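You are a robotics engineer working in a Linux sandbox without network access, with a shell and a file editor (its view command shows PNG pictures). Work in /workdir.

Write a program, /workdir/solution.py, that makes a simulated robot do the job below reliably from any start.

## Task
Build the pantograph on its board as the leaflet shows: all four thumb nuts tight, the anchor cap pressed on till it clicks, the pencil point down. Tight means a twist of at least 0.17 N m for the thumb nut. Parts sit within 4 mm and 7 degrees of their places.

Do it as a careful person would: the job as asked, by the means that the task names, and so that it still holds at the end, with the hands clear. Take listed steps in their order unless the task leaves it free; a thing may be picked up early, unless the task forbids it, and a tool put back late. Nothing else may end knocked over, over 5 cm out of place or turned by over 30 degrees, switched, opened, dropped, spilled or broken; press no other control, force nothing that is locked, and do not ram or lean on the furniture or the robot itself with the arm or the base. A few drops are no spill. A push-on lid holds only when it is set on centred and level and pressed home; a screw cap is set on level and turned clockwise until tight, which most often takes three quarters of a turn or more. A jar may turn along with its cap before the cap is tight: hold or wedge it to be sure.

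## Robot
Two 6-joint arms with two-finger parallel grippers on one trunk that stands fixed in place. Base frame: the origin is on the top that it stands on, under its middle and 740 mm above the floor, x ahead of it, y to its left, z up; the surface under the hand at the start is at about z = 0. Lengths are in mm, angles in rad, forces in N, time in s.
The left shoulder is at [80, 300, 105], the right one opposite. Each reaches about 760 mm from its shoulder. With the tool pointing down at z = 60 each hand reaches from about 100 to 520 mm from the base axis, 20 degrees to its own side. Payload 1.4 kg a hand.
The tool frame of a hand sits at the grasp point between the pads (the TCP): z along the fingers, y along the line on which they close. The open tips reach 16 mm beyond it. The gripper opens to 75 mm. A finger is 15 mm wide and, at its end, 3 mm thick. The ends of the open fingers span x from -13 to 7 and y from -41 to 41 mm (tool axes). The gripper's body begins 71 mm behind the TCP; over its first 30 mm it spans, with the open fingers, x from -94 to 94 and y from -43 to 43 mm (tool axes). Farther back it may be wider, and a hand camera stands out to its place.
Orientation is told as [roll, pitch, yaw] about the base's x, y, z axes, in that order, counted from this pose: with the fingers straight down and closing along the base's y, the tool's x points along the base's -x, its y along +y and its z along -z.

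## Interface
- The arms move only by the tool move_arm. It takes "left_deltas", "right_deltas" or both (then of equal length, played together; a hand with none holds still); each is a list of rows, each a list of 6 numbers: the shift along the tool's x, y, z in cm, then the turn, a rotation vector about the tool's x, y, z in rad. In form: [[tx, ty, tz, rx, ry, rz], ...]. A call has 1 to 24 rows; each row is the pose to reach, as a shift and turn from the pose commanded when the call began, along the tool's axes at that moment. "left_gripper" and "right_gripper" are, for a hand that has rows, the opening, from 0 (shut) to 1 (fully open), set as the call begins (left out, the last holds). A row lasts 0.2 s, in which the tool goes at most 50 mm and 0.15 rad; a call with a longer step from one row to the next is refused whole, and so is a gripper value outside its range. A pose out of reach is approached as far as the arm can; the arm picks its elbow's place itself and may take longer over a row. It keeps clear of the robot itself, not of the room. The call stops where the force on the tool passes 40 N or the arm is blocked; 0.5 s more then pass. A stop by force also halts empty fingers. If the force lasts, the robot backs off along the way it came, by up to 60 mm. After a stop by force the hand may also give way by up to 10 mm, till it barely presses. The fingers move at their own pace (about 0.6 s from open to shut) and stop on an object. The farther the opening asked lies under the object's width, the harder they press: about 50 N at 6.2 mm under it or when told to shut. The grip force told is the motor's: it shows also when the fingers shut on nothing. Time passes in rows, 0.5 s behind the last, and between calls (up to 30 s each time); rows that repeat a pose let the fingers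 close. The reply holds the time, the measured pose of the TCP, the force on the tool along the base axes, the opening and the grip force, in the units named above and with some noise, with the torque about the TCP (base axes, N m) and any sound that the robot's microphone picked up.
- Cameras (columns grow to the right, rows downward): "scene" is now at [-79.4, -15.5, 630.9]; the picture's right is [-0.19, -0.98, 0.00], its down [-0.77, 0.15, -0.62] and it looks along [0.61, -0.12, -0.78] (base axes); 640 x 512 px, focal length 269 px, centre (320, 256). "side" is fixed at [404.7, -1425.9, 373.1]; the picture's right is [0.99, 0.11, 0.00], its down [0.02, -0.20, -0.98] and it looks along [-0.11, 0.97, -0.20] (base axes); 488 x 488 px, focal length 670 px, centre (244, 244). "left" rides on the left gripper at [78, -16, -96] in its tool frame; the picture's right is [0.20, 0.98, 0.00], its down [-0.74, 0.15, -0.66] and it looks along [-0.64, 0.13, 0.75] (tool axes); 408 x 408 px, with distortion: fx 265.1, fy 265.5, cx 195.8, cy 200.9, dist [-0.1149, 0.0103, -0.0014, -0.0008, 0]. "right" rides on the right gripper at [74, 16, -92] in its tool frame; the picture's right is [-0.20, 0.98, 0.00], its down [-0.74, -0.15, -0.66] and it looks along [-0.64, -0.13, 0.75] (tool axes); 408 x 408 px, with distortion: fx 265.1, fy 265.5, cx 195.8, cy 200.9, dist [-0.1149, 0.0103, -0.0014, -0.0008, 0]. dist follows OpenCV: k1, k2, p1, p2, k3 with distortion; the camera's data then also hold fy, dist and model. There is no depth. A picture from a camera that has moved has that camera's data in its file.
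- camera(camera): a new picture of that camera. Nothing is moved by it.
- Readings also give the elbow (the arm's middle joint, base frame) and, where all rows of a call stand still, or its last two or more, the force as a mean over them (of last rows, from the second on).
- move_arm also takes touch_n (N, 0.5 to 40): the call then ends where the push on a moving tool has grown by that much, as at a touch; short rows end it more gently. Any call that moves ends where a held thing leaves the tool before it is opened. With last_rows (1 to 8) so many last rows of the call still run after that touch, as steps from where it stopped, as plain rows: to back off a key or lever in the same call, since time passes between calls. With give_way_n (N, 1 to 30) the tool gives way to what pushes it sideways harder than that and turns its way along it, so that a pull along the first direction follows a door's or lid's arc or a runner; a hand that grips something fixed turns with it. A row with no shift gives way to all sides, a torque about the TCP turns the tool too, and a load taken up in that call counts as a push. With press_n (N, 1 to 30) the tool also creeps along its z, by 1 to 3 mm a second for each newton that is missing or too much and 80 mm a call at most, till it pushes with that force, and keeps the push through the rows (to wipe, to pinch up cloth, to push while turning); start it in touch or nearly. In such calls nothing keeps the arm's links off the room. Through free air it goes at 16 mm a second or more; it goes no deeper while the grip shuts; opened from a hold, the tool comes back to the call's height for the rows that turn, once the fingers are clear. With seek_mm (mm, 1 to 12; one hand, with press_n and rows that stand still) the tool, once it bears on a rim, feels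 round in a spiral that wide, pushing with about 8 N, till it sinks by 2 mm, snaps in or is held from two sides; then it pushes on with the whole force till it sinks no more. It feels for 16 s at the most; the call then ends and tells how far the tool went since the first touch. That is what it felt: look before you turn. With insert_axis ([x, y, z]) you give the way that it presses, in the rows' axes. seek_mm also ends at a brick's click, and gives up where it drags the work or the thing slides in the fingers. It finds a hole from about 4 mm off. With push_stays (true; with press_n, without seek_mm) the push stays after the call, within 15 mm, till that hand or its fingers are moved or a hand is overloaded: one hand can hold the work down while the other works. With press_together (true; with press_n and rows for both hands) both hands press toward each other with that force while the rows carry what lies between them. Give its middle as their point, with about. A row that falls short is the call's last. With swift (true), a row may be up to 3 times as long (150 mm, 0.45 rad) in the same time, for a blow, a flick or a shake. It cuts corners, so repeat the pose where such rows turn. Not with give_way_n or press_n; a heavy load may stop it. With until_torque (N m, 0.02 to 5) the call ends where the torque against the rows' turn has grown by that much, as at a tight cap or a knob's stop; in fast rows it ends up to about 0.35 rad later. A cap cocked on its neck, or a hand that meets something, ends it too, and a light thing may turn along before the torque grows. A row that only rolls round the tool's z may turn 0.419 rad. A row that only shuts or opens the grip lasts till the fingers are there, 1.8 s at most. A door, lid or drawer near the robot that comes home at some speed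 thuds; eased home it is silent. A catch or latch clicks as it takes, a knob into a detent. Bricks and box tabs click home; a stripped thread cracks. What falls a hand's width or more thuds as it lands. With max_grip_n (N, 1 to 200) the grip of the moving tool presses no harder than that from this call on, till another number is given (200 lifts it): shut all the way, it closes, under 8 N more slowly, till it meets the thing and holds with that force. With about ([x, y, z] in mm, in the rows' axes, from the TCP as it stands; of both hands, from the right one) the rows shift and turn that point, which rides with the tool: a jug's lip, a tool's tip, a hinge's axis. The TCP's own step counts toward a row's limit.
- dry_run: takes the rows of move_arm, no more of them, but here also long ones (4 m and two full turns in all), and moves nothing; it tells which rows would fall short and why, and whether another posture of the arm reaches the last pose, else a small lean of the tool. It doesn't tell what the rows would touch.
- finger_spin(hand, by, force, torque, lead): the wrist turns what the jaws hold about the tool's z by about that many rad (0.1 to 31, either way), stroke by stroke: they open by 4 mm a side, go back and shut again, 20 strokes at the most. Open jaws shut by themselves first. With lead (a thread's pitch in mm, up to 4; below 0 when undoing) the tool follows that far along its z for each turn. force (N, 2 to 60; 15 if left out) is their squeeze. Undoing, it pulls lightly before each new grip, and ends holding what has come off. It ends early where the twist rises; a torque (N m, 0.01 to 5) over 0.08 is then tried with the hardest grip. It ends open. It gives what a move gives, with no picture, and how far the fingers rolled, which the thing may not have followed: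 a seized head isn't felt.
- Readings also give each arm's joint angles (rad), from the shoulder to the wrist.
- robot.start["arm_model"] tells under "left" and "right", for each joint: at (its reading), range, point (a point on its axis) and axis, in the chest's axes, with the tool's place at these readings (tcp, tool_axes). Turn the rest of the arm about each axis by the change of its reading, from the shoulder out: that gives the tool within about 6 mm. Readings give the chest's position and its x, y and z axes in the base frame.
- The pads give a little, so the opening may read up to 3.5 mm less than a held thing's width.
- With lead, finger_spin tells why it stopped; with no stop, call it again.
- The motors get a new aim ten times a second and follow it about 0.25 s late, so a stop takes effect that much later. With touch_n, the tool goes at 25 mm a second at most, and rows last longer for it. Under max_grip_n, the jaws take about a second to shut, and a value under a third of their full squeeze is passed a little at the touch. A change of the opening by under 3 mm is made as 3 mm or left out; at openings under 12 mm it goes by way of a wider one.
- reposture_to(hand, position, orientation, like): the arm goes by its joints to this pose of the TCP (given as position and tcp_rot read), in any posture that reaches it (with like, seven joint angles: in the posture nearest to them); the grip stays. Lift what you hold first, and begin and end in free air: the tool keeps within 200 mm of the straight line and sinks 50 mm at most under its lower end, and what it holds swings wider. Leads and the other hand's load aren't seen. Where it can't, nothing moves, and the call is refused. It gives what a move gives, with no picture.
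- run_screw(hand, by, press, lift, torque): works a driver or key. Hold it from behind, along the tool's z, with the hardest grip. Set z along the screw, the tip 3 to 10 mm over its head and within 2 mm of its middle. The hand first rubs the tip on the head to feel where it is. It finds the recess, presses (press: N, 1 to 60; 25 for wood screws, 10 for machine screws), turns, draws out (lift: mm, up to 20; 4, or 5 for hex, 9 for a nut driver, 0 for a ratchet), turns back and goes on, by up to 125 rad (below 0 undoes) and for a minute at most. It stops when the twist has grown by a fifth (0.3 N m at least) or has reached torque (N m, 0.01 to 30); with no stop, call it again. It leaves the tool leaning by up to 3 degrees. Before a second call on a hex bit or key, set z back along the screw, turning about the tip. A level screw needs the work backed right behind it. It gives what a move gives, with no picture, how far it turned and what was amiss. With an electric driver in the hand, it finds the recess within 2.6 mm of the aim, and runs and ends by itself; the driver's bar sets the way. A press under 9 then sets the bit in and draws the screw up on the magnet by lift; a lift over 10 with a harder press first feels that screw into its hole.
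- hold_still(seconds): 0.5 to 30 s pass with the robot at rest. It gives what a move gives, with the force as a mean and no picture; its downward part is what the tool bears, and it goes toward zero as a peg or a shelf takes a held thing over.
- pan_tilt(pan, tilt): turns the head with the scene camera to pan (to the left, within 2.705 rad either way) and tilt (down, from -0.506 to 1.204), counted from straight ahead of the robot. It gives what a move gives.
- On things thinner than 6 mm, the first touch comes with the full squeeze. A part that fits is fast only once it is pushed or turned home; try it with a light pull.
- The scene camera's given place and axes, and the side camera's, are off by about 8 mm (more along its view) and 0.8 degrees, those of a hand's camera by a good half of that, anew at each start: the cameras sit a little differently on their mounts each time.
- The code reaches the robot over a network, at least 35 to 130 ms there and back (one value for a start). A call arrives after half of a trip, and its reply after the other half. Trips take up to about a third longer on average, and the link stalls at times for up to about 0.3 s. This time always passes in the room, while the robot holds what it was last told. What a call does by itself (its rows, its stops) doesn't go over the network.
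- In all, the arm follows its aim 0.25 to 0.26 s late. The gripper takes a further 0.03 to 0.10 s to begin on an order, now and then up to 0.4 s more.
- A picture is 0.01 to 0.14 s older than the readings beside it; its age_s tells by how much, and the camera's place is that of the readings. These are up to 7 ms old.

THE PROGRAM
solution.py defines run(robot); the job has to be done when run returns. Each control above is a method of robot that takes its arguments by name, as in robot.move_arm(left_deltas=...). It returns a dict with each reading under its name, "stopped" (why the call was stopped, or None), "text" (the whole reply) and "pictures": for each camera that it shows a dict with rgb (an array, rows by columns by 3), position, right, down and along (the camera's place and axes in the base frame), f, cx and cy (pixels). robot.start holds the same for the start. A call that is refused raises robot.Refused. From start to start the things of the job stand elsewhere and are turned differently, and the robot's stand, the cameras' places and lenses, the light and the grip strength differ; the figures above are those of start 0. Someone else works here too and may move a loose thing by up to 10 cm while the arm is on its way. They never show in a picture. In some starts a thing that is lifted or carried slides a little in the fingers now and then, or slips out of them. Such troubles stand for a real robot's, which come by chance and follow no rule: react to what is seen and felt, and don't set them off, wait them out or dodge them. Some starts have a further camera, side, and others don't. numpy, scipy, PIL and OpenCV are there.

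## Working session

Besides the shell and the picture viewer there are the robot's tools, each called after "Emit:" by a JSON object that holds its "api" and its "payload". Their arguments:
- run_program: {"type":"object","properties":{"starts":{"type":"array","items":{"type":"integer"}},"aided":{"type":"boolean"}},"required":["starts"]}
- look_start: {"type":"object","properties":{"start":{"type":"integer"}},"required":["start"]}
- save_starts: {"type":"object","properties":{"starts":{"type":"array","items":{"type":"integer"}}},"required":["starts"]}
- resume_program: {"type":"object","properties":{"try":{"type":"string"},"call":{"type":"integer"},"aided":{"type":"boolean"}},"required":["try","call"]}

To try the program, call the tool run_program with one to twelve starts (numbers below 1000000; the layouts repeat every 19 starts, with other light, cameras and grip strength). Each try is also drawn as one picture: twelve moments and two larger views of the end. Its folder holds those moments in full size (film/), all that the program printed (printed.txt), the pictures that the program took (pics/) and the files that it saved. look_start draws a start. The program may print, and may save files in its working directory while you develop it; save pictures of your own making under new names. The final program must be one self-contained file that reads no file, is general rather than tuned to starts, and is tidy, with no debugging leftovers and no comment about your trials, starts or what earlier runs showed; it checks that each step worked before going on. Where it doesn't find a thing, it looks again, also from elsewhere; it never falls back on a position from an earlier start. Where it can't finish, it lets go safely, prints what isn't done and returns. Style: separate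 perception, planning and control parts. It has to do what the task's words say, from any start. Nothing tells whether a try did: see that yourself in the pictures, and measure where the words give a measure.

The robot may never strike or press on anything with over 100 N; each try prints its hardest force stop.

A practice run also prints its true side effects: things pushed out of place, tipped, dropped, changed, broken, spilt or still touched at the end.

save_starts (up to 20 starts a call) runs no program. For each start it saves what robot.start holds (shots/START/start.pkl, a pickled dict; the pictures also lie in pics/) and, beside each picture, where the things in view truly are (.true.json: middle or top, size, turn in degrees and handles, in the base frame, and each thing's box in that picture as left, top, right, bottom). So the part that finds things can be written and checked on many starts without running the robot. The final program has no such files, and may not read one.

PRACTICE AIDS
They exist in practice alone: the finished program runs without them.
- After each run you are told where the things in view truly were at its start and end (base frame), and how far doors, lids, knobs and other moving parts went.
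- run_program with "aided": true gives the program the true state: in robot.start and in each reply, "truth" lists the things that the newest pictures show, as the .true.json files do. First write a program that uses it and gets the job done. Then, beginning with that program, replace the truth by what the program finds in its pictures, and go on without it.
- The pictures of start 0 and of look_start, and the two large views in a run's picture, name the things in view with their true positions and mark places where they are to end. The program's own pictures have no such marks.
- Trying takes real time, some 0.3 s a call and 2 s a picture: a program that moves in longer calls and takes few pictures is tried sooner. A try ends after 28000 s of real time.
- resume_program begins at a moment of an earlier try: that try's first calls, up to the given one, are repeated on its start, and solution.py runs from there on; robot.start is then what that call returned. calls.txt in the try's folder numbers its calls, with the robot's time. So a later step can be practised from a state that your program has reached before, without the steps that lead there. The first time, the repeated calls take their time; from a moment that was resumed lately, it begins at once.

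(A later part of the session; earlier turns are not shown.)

Emit:
{"api": "resume_program", "payload": {"try": "016_start0", "call": 154, "aided": true}}

```text
start 0: the program crashed; ended at 369 s after 128 calls; force stops 0; side effects: none; picture: runs/018_start0/film.png
truly, at the start (base frame, mm): pantograph board middle [283.0, -66.0, 23.0], turned -91.0 degrees; pivot middle [316.0, -304.0, 34.0], turned -92.0 degrees; pivot middle [241.0, -516.0, 21.0], turned 125.0 degrees; pivot middle [430.0, -395.0, 21.0], turned 118.0 degrees; tracer pivot middle [310.0, -472.0, 34.0], turned -92.0 degrees; plain long bar middle [411.0, 268.0, 30.0], turned -93.0 degrees; socket bar middle [355.0, 271.0, 37.0], turned -93.0 degrees; short bar middle [299.0, 273.0, 30.0], turned -93.0 degrees; short bar middle [243.0, 276.0, 30.0], turned -93.0 degrees; thick pencil middle [383.0, -419.0, 44.0], turned -92.0 degrees; thumb nut middle [216.0, -283.0, 25.0], turned -111.0 degrees; thumb nut middle [436.0, -316.0, 7.0], turned 166.0 degrees; thumb nut middle [363.0, -542.0, 7.0], turned 155.0 degrees; thumb nut middle [391.0, -468.0, 25.0], turned -6.0 degrees; anchor cap middle [280.0, -427.0, 27.0], turned -166.0 degrees; bar board middle [327.0, 272.0, 13.0], turned -93.0 degrees
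truly, at the end (base frame, mm): pantograph board middle [283.0, -66.0, 23.0], turned -91.0 degrees; pivot middle [288.0, 0.0, 32.0], turned -31.0 degrees; pivot middle [355.0, -67.0, 32.0], turned -151.0 degrees; pivot middle [287.0, -134.0, 32.0], turned 149.0 degrees; tracer pivot middle [221.0, -66.0, 32.0], turned 30.0 degrees; plain long bar middle [288.0, 0.0, 33.0], turned -46.0 degrees; socket bar middle [286.0, -134.0, 48.0], turned -136.0 degrees; short bar middle [254.0, -100.0, 33.0], turned -45.0 degrees; short bar middle [254.0, -33.0, 41.0], turned -135.0 degrees; thick pencil middle [383.0, -419.0, 44.0], turned -92.0 degrees; thumb nut middle [216.0, -283.0, 25.0], turned -111.0 degrees; thumb nut middle [436.0, -316.0, 7.0], turned 166.0 degrees; thumb nut middle [363.0, -542.0, 7.0], turned 155.0 degrees; thumb nut middle [391.0, -468.0, 25.0], turned -6.0 degrees; anchor cap middle [280.0, -427.0, 27.0], turned -166.0 degrees; pivot board middle [308.0, -388.0, 20.0], turned -92.0 degrees
  0.46] true off [-31.8  33.3] z [29.0, 38.0] tilt 1 yaw 45.0 board [283.0, -66.0] -91.0
252 released [-1.11  0.   -0.56  6.17  2.68 -0.02] true off [-31.8  33.3] z [29.0, 37.0] tilt 0 yaw 46.0 board [283.0, -66.0] -91.0
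252 plan socket bar 4.5 ('left', 0.17453292519943295, (-55, 0, 4.0))
299 entered [-0.07 -1.26 12.32 -9.16 10.98  0.76] true off [0.2 0.3] z [49.0, 75.0] tilt 1 yaw -45.0 board [283.0, -66.0] -91.0
302 lowered [ 0.18 -0.07 -1.46 -3.98  4.69 -4.85] true off [-0.8 -0.7] z [36.0, 60.0] tilt 1 yaw -45.0 board [283.0, -66.0] -91.0
308 released [ 1.48 -0.52 -2.04 -4.24  9.57 -9.27] true off [-0.8 -0.7] z [37.0, 59.0] tilt 0 yaw -45.0 board [283.0, -66.0] -91.0
308 plan short bar 1.5 ('left', 0.0, (0, 0, 4.0))
336 entered [ -0.5   -0.95  11.97 -19.27   2.36   3.7 ] true off [-35.2 -34.1] z [50.0, 60.0] tilt 1 yaw -44.0 board [283.0, -66.0] -91.0
339 lowered [ 0.35  0.01  0.63 -5.92  1.76  1.79] true off [-35.2 -35.1] z [38.0, 47.0] tilt 1 yaw -44.0 board [283.0, -66.0] -91.0
343 released [-22.   -21.91  -0.8   -9.74   3.41   1.83] true off [-35.2 -34.1] z [37.0, 45.0] tilt 0 yaw -44.0 board [283.0, -66.0] -91.0
343 plan thumb nut 1.5 ('right', 0.0, (0, 0, 9.5))
Traceback (most recent call last):
  File "solution.py", line 1413, in run
    hand, seat, gap = bring(bench, part, shift(*SITES['tracer'], 45), 8, [.35, .35, 1.5, .015, .015, .5])
                      ~~~~~^^^^^^^^^^^^^^^^^^^^^^^^^^^^^^^^^^^^^^^^^^^^^^^^^^^^^^^^^^^^^^^^^^^^^^^^^^^^^^
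  File "solution.py", line 1382, in bring
    take(bench, part, tr)
    ~~~~^^^^^^^^^^^^^^^^^
  File "solution.py", line 1228, in take
    hand.glide(bench.pose(part) @ grip @ shift(0, 0, -back), STEADY if back else SLOW)
    ~~~~~~~~~~^^^^^^^^^^^^^^^^^^^^^^^^^^^^^^^^^^^^^^^^^^^^^^^^^^^^^^^^^^^^^^^^^^^^^^^^
  File "solution.py", line 963, in glide
    self.follow(self.pace(self.line(goal), speed), width)
    ~~~~~~~~~~~^^^^^^^^^^^^^^^^^^^^^^^^^^^^^^^^^^^^^^^^^^
  File "solution.py", line 928, in follow
    self.send(aims + [aims[-1], path[-1]], width)
    ~~~~~~~~~^^^^^^^^^^^^^^^^^^^^^^^^^^^^^^^^^^^^
  File "solution.py", line 912, in send
    raise Setback(f'the {self.name} arm was stopped ({self.reply["stopped"] or "out of reach"})')
<run_path>.Setback: the right arm was stopped (out of reach)
```

```bash
cd /workdir; wc -l src/*.py exp/*.py dev/*.py; cat build.sh
```

```text
   139 src/a_geometry.py
   162 src/b_shapes.py
   176 src/c_world.py
   225 src/d_tracking.py
   118 src/e_bench.py
   209 src/f_control.py
   174 src/g_planning.py
    85 src/h_skills.py
    46 exp/calib_data.py
    19 exp/common.py
    27 exp/e1.py
    17 exp/e2.py
    44 exp/e3.py
    27 exp/e4.py
    47 dev/c1.py
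    21 dev/c2.py
    52 dev/c3.py
     9 dev/c4.py
    43 dev/c5.py
    60 dev/c6.py
    11 dev/c7.py
    16 dev/c8.py
     8 dev/ed.py
    88 dev/hooks.py
    74 dev/k.py
    23 dev/kin0.py
    79 dev/lib.py
     7 dev/m1.py
    14 dev/m2.py
     9 dev/m3.py
    19 dev/plot.py
    16 dev/t1.py
    20 dev/t2.py
    11 dev/t3.py
    91 dev/t4.py
    15 dev/t5.py
    30 dev/t6.py
    40 dev/t7.py
    21 dev/t8.py
    23 dev/t9.py
    23 dev/tri.py
    21 dev/v.py
     9 dev/v1.py
  2368 total
#!/bin/bash
# build.sh [experiment file] : development build with logging; build.sh final : the tidy program
cd /workdir
if [ "$1" = final ]; then cat src/[a-y]_*.py | grep -v '# DEV$' > solution.py
else cat src/[a-y]_*.py dev/hooks.py $1 > solution.py; fi
python -c "import ast;ast.parse(open('/workdir/solution.py').read())" && wc -l solution.py
```

```bash
cd /workdir; cat src/a_geometry.py src/b_shapes.py src/c_world.py
```

```text
"""Builds the pantograph of the leaflet with two soft-jointed arms and their hand cameras.

Lengths are in mm and angles in rad. A pose is a 4x4 matrix; a twist is a shift and a rotation vector.
"""
import itertools

import cv2
import numpy as np
from scipy.optimize import lsq_linear
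from scipy.spatial import ConvexHull
from scipy.spatial.transform import Rotation

# ======================================================================================================
# Geometry
# ======================================================================================================

X, Y, Z = np.eye(3)
MRAD = 1e-3
DEG = np.pi / 180


def shift(x=0.0, y=0.0, z=0.0):
    pose = np.eye(4)
    pose[:3, 3] = x, y, z
    return pose


def turn(vector):
    pose = np.eye(4)
    pose[:3, :3] = cv2.Rodrigues(np.array(vector, float))[0]
    return pose


def pose_of(twist):
    return shift(*twist[:3]) @ turn(twist[3:])


def twist_of(pose):
    return np.r_[pose[:3, 3], Rotation.from_matrix(pose[:3, :3]).as_rotvec()]


def inverse(pose):
    back = np.eye(4)
    back[:3, :3] = pose[:3, :3].T
    back[:3, 3] = -pose[:3, 3] @ pose[:3, :3]
    return back


def carry(pose, points):
    return np.asarray(points, float) @ pose[:3, :3].T + pose[:3, 3]


def place_of(pose):
    return pose[:3, 3].copy()


def yaw_of(pose):
    return np.arctan2(pose[1, 0], pose[0, 0])


def adjoint(pose):
    """Takes a twist from the pose's own axes to those that the pose is given in."""
    rotation = pose[:3, :3]
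    return np.block([[rotation, np.cross(pose[:3, 3], rotation.T).T], [np.zeros((3, 3)), rotation]])


def unit(vectors):
    return vectors / (np.linalg.norm(vectors, axis=-1, keepdims=True) + 1e-12)


def wrap(angle, period=2 * np.pi):
    return (angle + period / 2) % period - period / 2


def angle_between(a, b):
    return np.arccos(np.clip(unit(a) @ unit(b), -1, 1))


def spread(*sigmas):
    return np.diag(np.square(np.array(sigmas, float)))


# ======================================================================================================
# Kinematics. Joints: base, shoulder, elbow, wrist pitch, wrist side, roll; at zero the upper arm is
# upright and the tool points down.
# ======================================================================================================

HANDS = ('left', 'right')
SIDE = {'left': 1, 'right': -1}
DOWN = np.diag([-1.0, 1.0, -1.0, 1.0])
JOINT_AXES = (Z, Y, Y, Y, X, Z)
LINKS = ((20, 0, 0), (0, 0, 264.05), (245, 0, 59.95), (0, 0, -73.95), (0, 0, 0), (-44, 0, -166.3))
JOINT_LOW = np.array([-2.5, -1.5, -1.536, -3.1, -1.53, -2.059])
JOINT_HIGH = np.array([2.5, 2.05, 1.483, -0.035, 1.53, 2.059])
STRAIGHT_ELBOW = -0.9


def arm_base(hand):
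    return np.array([60.0, 300.0 * SIDE[hand], 105.0])


def forward(hand, joints):
    """The tool's pose, and each joint's axis as a twist in the base frame (6x6)."""
    pose, screws = shift(*arm_base(hand)), []
    for angle, axis, link in zip(joints, JOINT_AXES, LINKS):
        direction = pose[:3, :3] @ axis
        x, y, z = pose[:3, 3]
        a, b, c = direction
        screws.append((y * c - z * b, z * a - x * c, x * b - y * a, a, b, c))
        pose = pose @ turn(axis * angle) @ shift(*link)
    return pose @ DOWN, np.array(screws).T


def joints_for(hand, tool):
    """The joint angles for a pose of the tool; beyond reach, those of the arm stretched toward it."""
    flange = tool @ DOWN
    wrist = carry(flange, -np.array(LINKS[5])) - arm_base(hand)
    base = np.arctan2(wrist[1], wrist[0])
    rest = turn(-base * Z) @ flange
    pitch = np.arctan2(rest[0, 2], rest[2, 2])
    out = np.hypot(*wrist[:2]) - LINKS[0][0] - LINKS[3][2] * np.sin(pitch)
    up = wrist[2] - LINKS[3][2] * np.cos(pitch)
    upper, fore, span = LINKS[1][2], np.linalg.norm(LINKS[2]), np.hypot(out, up)
    shoulder = np.arctan2(out, up) - np.arccos(np.clip((upper ** 2 + span ** 2 - fore ** 2) / (2 * upper * span), -1, 1))
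    forearm = (np.arctan2(out - upper * np.sin(shoulder), up - upper * np.cos(shoulder))
               - np.arctan2(LINKS[2][0], LINKS[2][2]))
    return np.array([base, shoulder, forearm - shoulder, pitch - forearm,
                     -np.arcsin(np.clip(rest[1, 2], -1, 1)), np.arctan2(rest[1, 0], rest[1, 1])])


def joint_margin(joints):
    """How far the joints are from their stops, and the elbow from being nearly straight."""
    return min((joints - JOINT_LOW).min(), (JOINT_HIGH - joints).min(), (joints[2] - STRAIGHT_ELBOW) / 2)


def read_pose(reply, hand):
    pose = shift(*reply[hand + '_position'])
    pose[:3, :3] = Rotation.from_euler('xyz', reply[hand + '_tcp_rot']).as_matrix()
    return pose @ DOWN


# ======================================================================================================
# What the things look like: convex solids with a colour each
# ======================================================================================================

# Lightness, redness and yellowness, as logarithms against the grey of the table.
TONES = {
    'table': (0, 0, 0), 'walnut': (0, 0.27, 0.22), 'walnut pocket': (-0.6, 0.27, 0.22), 'ring': (0, 0.72, 0.15),
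    'pine': (0.3, 0.12, 0.22), 'pine pocket': (-0.1, 0.14, 0.25), 'beech': (0.25, 0.24, 0.24),
    'hole': (-0.8, 0.25, 0.3), 'brass': (-0.1, 0.22, 0.85), 'black': (-0.9, 0, 0), 'red': (-0.4, 0.85, 0.05),
    'blue': (-0.3, -0.65, -0.4), 'steel': (0, 0, 0), 'paper': (0.8, 0, 0), 'gripper': (-0.7, 0, 0),
}
MATERIALS = list(TONES)
TONE_TABLE = np.array([TONES[name] for name in MATERIALS], float)
TONE_OF_RGB = np.array([[1 / 3, 1 / 3, 1 / 3], [1, -1, 0], [0, 1, -1]])
TONE_TRUST = np.array([0.3, 1.0, 1.0])

BOARD_TOP = 18.0
POCKET_DEPTH = 7.0
HEAD_HEIGHT, PIVOT_HEIGHT = 18.0, 42.0
SEAT = BOARD_TOP - POCKET_DEPTH + HEAD_HEIGHT
BAR_PITCH, BAR_WIDTH, BAR_THICKNESS = 95.0, 22.0, 8.0
NUT_RADIUS, NUT_HEIGHT, NUT_COLLAR = 12.5, 14.0, 5.0
CAP_RADIUS, CAP_HEIGHT = 9.0, 18.0
PENCIL_RADIUS, PENCIL_LENGTH = 5.5, 80.0
ANCHOR_TOP = 46.0
RAIL_TOP = 26.0

# The joints of the linkage on the board: x runs along its long side to the right, y away from the robot.
HALF = BAR_PITCH / np.sqrt(2)
SITES = {'left': (-HALF, 5), 'top': (0, 5 + HALF), 'right': (HALF, 5), 'tracer': (0, 5 - HALF),
         'anchor': (-2 * HALF, 5 - HALF), 'pencil': (2 * HALF, 5 - HALF)}
JOINT_SITES = ('left', 'top', 'right', 'tracer')
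TRAY_POCKETS = [(x, 5) for x in (-84, -28, 28, 84)]
TRAY_PEGS = [(x, -70) for x in (-84, -28, 28, 84)] + [(-28, 76)]
TUBE_SITE, TUBE_TOP = (28, 76), 40.0


class Solid:
    """A convex solid, with points along its edges. weight tells how well its outline can be measured."""

    def __init__(self, vertices, material, step=2.0, weight=1.0, flat=False):
        self.vertices = np.array(vertices, float)
        self.material, self.weight, self.flat = MATERIALS.index(material), weight, flat
        hull = ConvexHull(self.vertices)
        self.planes = hull.equations[np.unique(hull.equations.round(3) + 0.0, axis=0, return_index=True)[1]]
        self.middle = (self.vertices.min(0) + self.vertices.max(0)) / 2
        self.radius = np.linalg.norm(self.vertices - self.middle, axis=1).max()
        rows = []
        for face, neighbours in enumerate(hull.neighbors):
            for corner, other in enumerate(neighbours):
                first, second = hull.equations[[face, other], :3]
                if other > face and first @ second < 1 - 1e-7:
                    a, b = self.vertices[np.delete(hull.simplices[face], corner)]
                    length = np.linalg.norm(b - a)
                    count = max(1, round(length / step)) if length > 0.3 else 0
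                    rows += [(a + (b - a) * (k + 0.5) / count, (b - a) / length, first, second) for k in range(count)]
        self.edges = np.array(rows)


def ring(radius, z, sides=24, at=(0, 0), phase=0.0):
    angles = phase + np.arange(sides) * 2 * np.pi / sides
    return np.c_[at[0] + radius * np.cos(angles), at[1] + radius * np.sin(angles), np.full(sides, z)]


def lathe(profile, material, sides=24, at=(0, 0), phase=0.0, **options):
    return Solid(np.vstack([ring(radius, z, sides, at, phase) for radius, z in profile]), material, **options)


def spot(radius, z, material, sides=16, at=(0, 0), phase=0.0, layer=1, **options):
    """A mark on a flat face."""
    return lathe([(radius, z - 0.03 * layer), (radius, z + 0.03 * layer)], material, sides, at, phase, flat=True,
                 **options)


def box(xs, ys, zs, material, **options):
    return Solid(list(itertools.product(xs, ys, zs)), material, **options)


def hex_pocket(at, material, weight):
    return spot(10.1, BOARD_TOP, material, 6, at, 30 * DEG, layer=3, step=3, weight=weight)


def board_solids():
    tracer, anchor = SITES['tracer'], SITES['anchor']
    return [box((-165.2, 165.2), (-105.2, 105.2), (0, BOARD_TOP), 'walnut', step=7),
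            box((94.0, 160.6), (-99.5, -28.95), (BOARD_TOP - 0.1, BOARD_TOP + 0.1), 'paper', step=7, flat=True),
            spot(17.1, BOARD_TOP, 'ring', 32, tracer, step=4), spot(13.45, BOARD_TOP, 'walnut', 32, tracer, layer=2, step=4),
            lathe([(13.3, BOARD_TOP), (13.3, 19.5), (8.5, 24)], 'brass', 24, anchor, weight=0.3),
            lathe([(9, 24), (9, SEAT)], 'brass', 24, anchor, weight=0.2),
            lathe([(2.9, SEAT), (2.9, ANCHOR_TOP - 1.5), (2, ANCHOR_TOP)], 'brass', 12, anchor, weight=0.3),
            *[hex_pocket(SITES[site], 'walnut pocket', 0.3) for site in JOINT_SITES]]


def tray_solids():
    """The board that the small parts come on."""
    return [box((-120, 120), (-110, 110), (0, BOARD_TOP), 'pine', step=7),
            lathe([(9.5, BOARD_TOP), (9.5, TUBE_TOP)], 'pine', 12, TUBE_SITE, weight=0),
            *[lathe([(2.5, BOARD_TOP), (2.5, 24)], 'pine', 6, site, weight=0) for site in TRAY_PEGS],
            *[hex_pocket(site, 'pine pocket', 0) for site in TRAY_POCKETS]]


def rack_solids():
    """The board that the bars come on."""
    return [box((-120, 120), (-110, 110), (0, BOARD_TOP), 'pine', step=7),
            *[box((x - 4, x + 4), (-100, 100), (BOARD_TOP, RAIL_TOP), 'pine', step=7, weight=0) for x in (-35, 35)]]


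def pivot_solids(material):
    return [lathe([(9.24, 0), (9.24, HEAD_HEIGHT)], material, 6, phase=30 * DEG),
            lathe([(2.9, HEAD_HEIGHT), (2.9, PIVOT_HEIGHT - 12)], 'steel', 12, weight=0),
            lathe([(2.9, PIVOT_HEIGHT - 12), (2.9, PIVOT_HEIGHT - 1), (2.2, PIVOT_HEIGHT)], 'steel', 12, weight=0.6)]


def nut_solids():
    """A disc on a narrow collar."""
    return [lathe([(12.1, NUT_COLLAR), (12.1, NUT_HEIGHT)], 'brass', 32),
            lathe([(6, 0), (6, NUT_COLLAR)], 'brass', 16),
            spot(2.4, NUT_HEIGHT, 'hole', 12), spot(2.4, 0, 'hole', 12)]


def cap_solids():
    return [lathe([(8.7, 0), (8.7, 15), (6.2, 16.8), (2, CAP_HEIGHT)], 'blue'), spot(3.0, 0, 'hole', 12, weight=0.5)]


def pencil_solids():
    return [lathe([(0.5, 0), (5.2, 12), (5.2, PENCIL_LENGTH - 1), (4.2, PENCIL_LENGTH)], 'black', step=3)]


def bar_solids(holes, socket=None):
    ends = [min(holes), max(holes) if socket is None else socket]
    solids = [Solid(np.vstack([ring(BAR_WIDTH / 2, z, 20, (x, 0), 9 * DEG) for x in ends for z in (0, BAR_THICKNESS)]),
                    'beech', step=4)]
    solids += [spot(3.7, z, 'hole', at=(x, 0)) for x in holes for z in (0, BAR_THICKNESS)]
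    if socket is not None:
        solids += [lathe([(10.5, BAR_THICKNESS), (10.5, 22)], 'brass', at=(socket, 0), step=3),
                   spot(6.0, 22, 'hole', at=(socket, 0), weight=0)]
    return solids


# Four sections of a finger from its tip up, in tool axes with the jaws shut.
FINGER = np.array([[(6.5, 0, 13.85), (6.5, 2.6, 13.85), (-5.8, 0, 13.85), (-5.8, 1.5, 13.85)],
                   [(6.8, 0.66, -13.4), (6.8, 7.3, -13.4), (-33.4, 0.7, -19.05), (-33.4, 6, -19.05)],
                   [(6.9, 2.5, -45.4), (6.9, 20.6, -45.4), (-74.3, 1.55, -42.6), (-74.3, 23.2, -42.6)],
                   [(8, 2.5, -64), (8, 30, -64), (-76, 1.55, -64), (-76, 33, -64)]])


def finger_solids(side):
    sections = FINGER * [1, side, 1]
    return [Solid(np.vstack(sections[k:k + 2]), 'gripper', step=step, weight=weight)
            for k, step, weight in ((0, 1.5, 1), (1, 3, 1), (2, 8, 0))]


def palm_solids():
    return [box((-94, 8), (-55, 55), (-100, -64), 'gripper', step=10, weight=0)]


def housing_solids():
    """The gripper's body and its camera, for keeping clear."""
    return [box((-94, 96), (-45, 45), (-125, -70), 'gripper', step=8, weight=0),
            box((-85, 8), (-50, 50), (-85, -62), 'gripper', step=8, weight=0)]


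# ======================================================================================================
# The estimate: where everything is, and how each arm errs, in one Kalman filter
# ======================================================================================================

class Body:
    """A rigid thing. Its pose is counted from its parent: another body, an arm's model or None for the base frame."""

    def __init__(self, name, solids, parent=None, pose=None, slot=None):
        self.name, self.solids, self.parent, self.pose, self.slot = name, solids, parent, pose, slot

    @property
    def known(self):
        return self.pose is not None

    def rides_on(self, other):
        return self.parent is other or (isinstance(self.parent, Body) and self.parent.rides_on(other))


class ArmModel:
    """The true joint angles are the read ones plus an offset, a sag under the arm's weight, a play and a slack
    that is new with every move. The arm's foot is a little off, too."""
    SAG_JOINTS = (1, 2, 3, 4)
    MASSES = (1.2, 1.0, 0.45, 0.8)
    PLAY = np.array([3.5, 1.6, 1.0, 1.2, 2.1, 1.5]) * MRAD
    MEAN = np.r_[np.array([0, 5, 0, 0, 0, 0, 0.8, 0.6, 11, 8]) * MRAD, -PLAY, np.zeros(6), 0, 0, -1.8, 0, -13 * MRAD, 0]
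    SIGMA = np.r_[np.array([22, 14, 20, 30, 22, 35, 1, 3, 6, 4] + [0.6] * 6 + [0.9] * 6) * MRAD, 1.2, 1.8, 1.5, 4 * MRAD, 4 * MRAD, 0]
    SLACK, JOINT_TERMS, FOOT = slice(16, 22), slice(0, 22), slice(22, 28)

    def __init__(self, hand, slot, joints):
        self.hand, self.slot, self.joints = hand, slot, joints
        self.errors, self.play = self.MEAN.copy(), np.zeros(6)
        self.last = None, None

    def gravity(self, joints):
        """The torque of the arm's own weight on each joint, in N m."""
        screws = forward(self.hand, joints)[1]
        pose, torque = shift(*arm_base(self.hand)), np.zeros(6)
        masses = dict(zip((1, 2, 3, 5), self.MASSES))
        for index, (angle, axis, link) in enumerate(zip(joints, JOINT_AXES, LINKS)):
            pose = pose @ turn(axis * angle)
            if index in masses:
                x, y, _ = carry(pose, np.array(link) * 0.5)
                wrench = masses[index] * 9.81e-3 * np.array([0, 0, -1, -y, x, 0])
                torque[:index + 1] += wrench @ screws[:, :index + 1]
            pose = pose @ shift(*link)
        return torque

    def terms(self, joints, play):
        return np.c_[np.eye(6), np.diag(self.gravity(joints))[:, self.SAG_JOINTS], np.diag(play), np.eye(6)]

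    def true_joints(self, joints):
        return joints + self.terms(joints, self.play) @ self.errors[self.JOINT_TERMS]

    def foot(self):
        base = shift(*arm_base(self.hand))
        return base @ pose_of(self.errors[self.FOOT]) @ inverse(base)

    def tool(self, joints=None):
        """Where the tool truly is when the motors read these angles, or their present ones."""
        joints = self.joints if joints is None else joints
        key = joints.tobytes(), self.play.tobytes(), self.errors.tobytes()
        if key != self.last[0]:
            self.last = key, self.foot() @ forward(self.hand, self.true_joints(joints))[0]
        return self.last[1]

    def sensitivity(self):
        screws = adjoint(self.foot()) @ forward(self.hand, self.true_joints(self.joints))[1]
        return np.c_[screws @ self.terms(self.joints, self.play), adjoint(shift(*arm_base(self.hand)))]

    def joints_to_read(self, tool):
        """What the motors read when the tool truly stands at this pose."""
        true = joints = joints_for(self.hand, inverse(self.foot()) @ tool)
        for _ in range(2):
            joints = joints + true - self.true_joints(joints)
        return joints


class World:
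    def __init__(self):
        self.covariance = np.zeros((0, 0))
        self.bodies, self.arms = [], {}

    def reserve(self, covariance):
        start, size = len(self.covariance), len(covariance)
        self.covariance = np.pad(self.covariance, (0, size))
        self.covariance[start:, start:] = covariance
        return slice(start, start + size)

    def add_arm(self, hand, joints):
        self.arms[hand] = ArmModel(hand, self.reserve(np.diag(ArmModel.SIGMA ** 2)), joints)
        return self.arms[hand]

    def add(self, name, solids, parent=None, pose=None, covariance=np.zeros((6, 6))):
        self.bodies.append(Body(name, solids, parent, pose, self.reserve(covariance)))
        return self.bodies[-1]

    def pose(self, body):
        if body is None:
            return np.eye(4)
        return body.tool() if isinstance(body, ArmModel) else self.pose(body.parent) @ body.pose

    def sensitivity(self, body):
        """How the filter's state moves the body, as a twist in the base frame."""
        if body is None:
            return np.zeros((6, len(self.covariance)))
        if isinstance(body, ArmModel):
            matrix = self.sensitivity(None)
            matrix[:, body.slot] = body.sensitivity()
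            return matrix
        matrix = self.sensitivity(body.parent)
        matrix[:, body.slot] += adjoint(self.pose(body))
        return matrix

    def between(self, reference, body):
        """The body's pose from the reference, and how the state moves it along the body's own axes."""
        pose = self.pose(body)
        return (inverse(self.pose(reference)) @ pose,
                adjoint(inverse(pose)) @ (self.sensitivity(body) - self.sensitivity(reference)))

    def put(self, body, parent, pose, covariance):
        """Starts a body's estimate afresh."""
        body.parent, body.pose = parent, pose
        self.covariance[body.slot, :] = self.covariance[:, body.slot] = 0
        self.covariance[body.slot, body.slot] = covariance

    def hand_over(self, body, parent):
        """From now on the body moves with this parent."""
        body.pose, matrix = self.between(parent, body)
        body.parent = parent
        self.covariance[body.slot, :] = matrix @ self.covariance
        self.covariance[:, body.slot] = self.covariance @ matrix.T

    def restate(self, body, change):
        """Takes other axes for a body that looks the same in them."""
        matrix = adjoint(inverse(change))
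        body.pose = body.pose @ change
        self.covariance[body.slot, :] = matrix @ self.covariance[body.slot, :]
        self.covariance[:, body.slot] = self.covariance[:, body.slot] @ matrix.T

    def doubt(self, body, covariance):
        self.covariance[body.slot, body.slot] += covariance

    def arm_moved(self, hand, joints):
        arm = self.arms[hand]
        step = joints - arm.joints
        arm.joints, arm.play = joints, np.clip(arm.play + step / arm.PLAY, -1, 1)
        keep = np.exp(-np.abs(step).sum() - np.minimum(0.04 + np.abs(step) / 0.01, 0.25))
        index = np.arange(arm.slot.start, arm.slot.stop)[arm.SLACK]
        arm.errors[arm.SLACK] *= keep
        self.covariance[index, :] *= keep[:, None]
        self.covariance[:, index] *= keep
        self.covariance[index, index] += (1 - keep ** 2) * arm.SIGMA[arm.SLACK] ** 2

    def fuse(self, reference, body, seen, information, floor):
        """Takes in a measured pose of the body from the reference; information may lack some directions."""
        step = np.zeros(len(self.covariance))
        for _ in range(3):
            expected, matrix = self.between(reference, body)
            cross = self.covariance @ matrix.T
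            gain = cross @ np.linalg.solve(np.eye(6) + information @ (matrix @ cross + floor), information)
            change = gain @ (twist_of(inverse(expected) @ seen) + matrix @ step) - step
            self.nudge(change)
            step += change
            if np.abs(matrix @ change)[3:].max() < 0.01:
                break
        self.covariance -= gain @ cross.T
        self.covariance = (self.covariance + self.covariance.T) / 2

    def nudge(self, change):
        for arm in self.arms.values():
            arm.errors += change[arm.slot]
        for body in self.bodies:
            if body.known and change[body.slot].any():
                body.pose = body.pose @ pose_of(change[body.slot])
```

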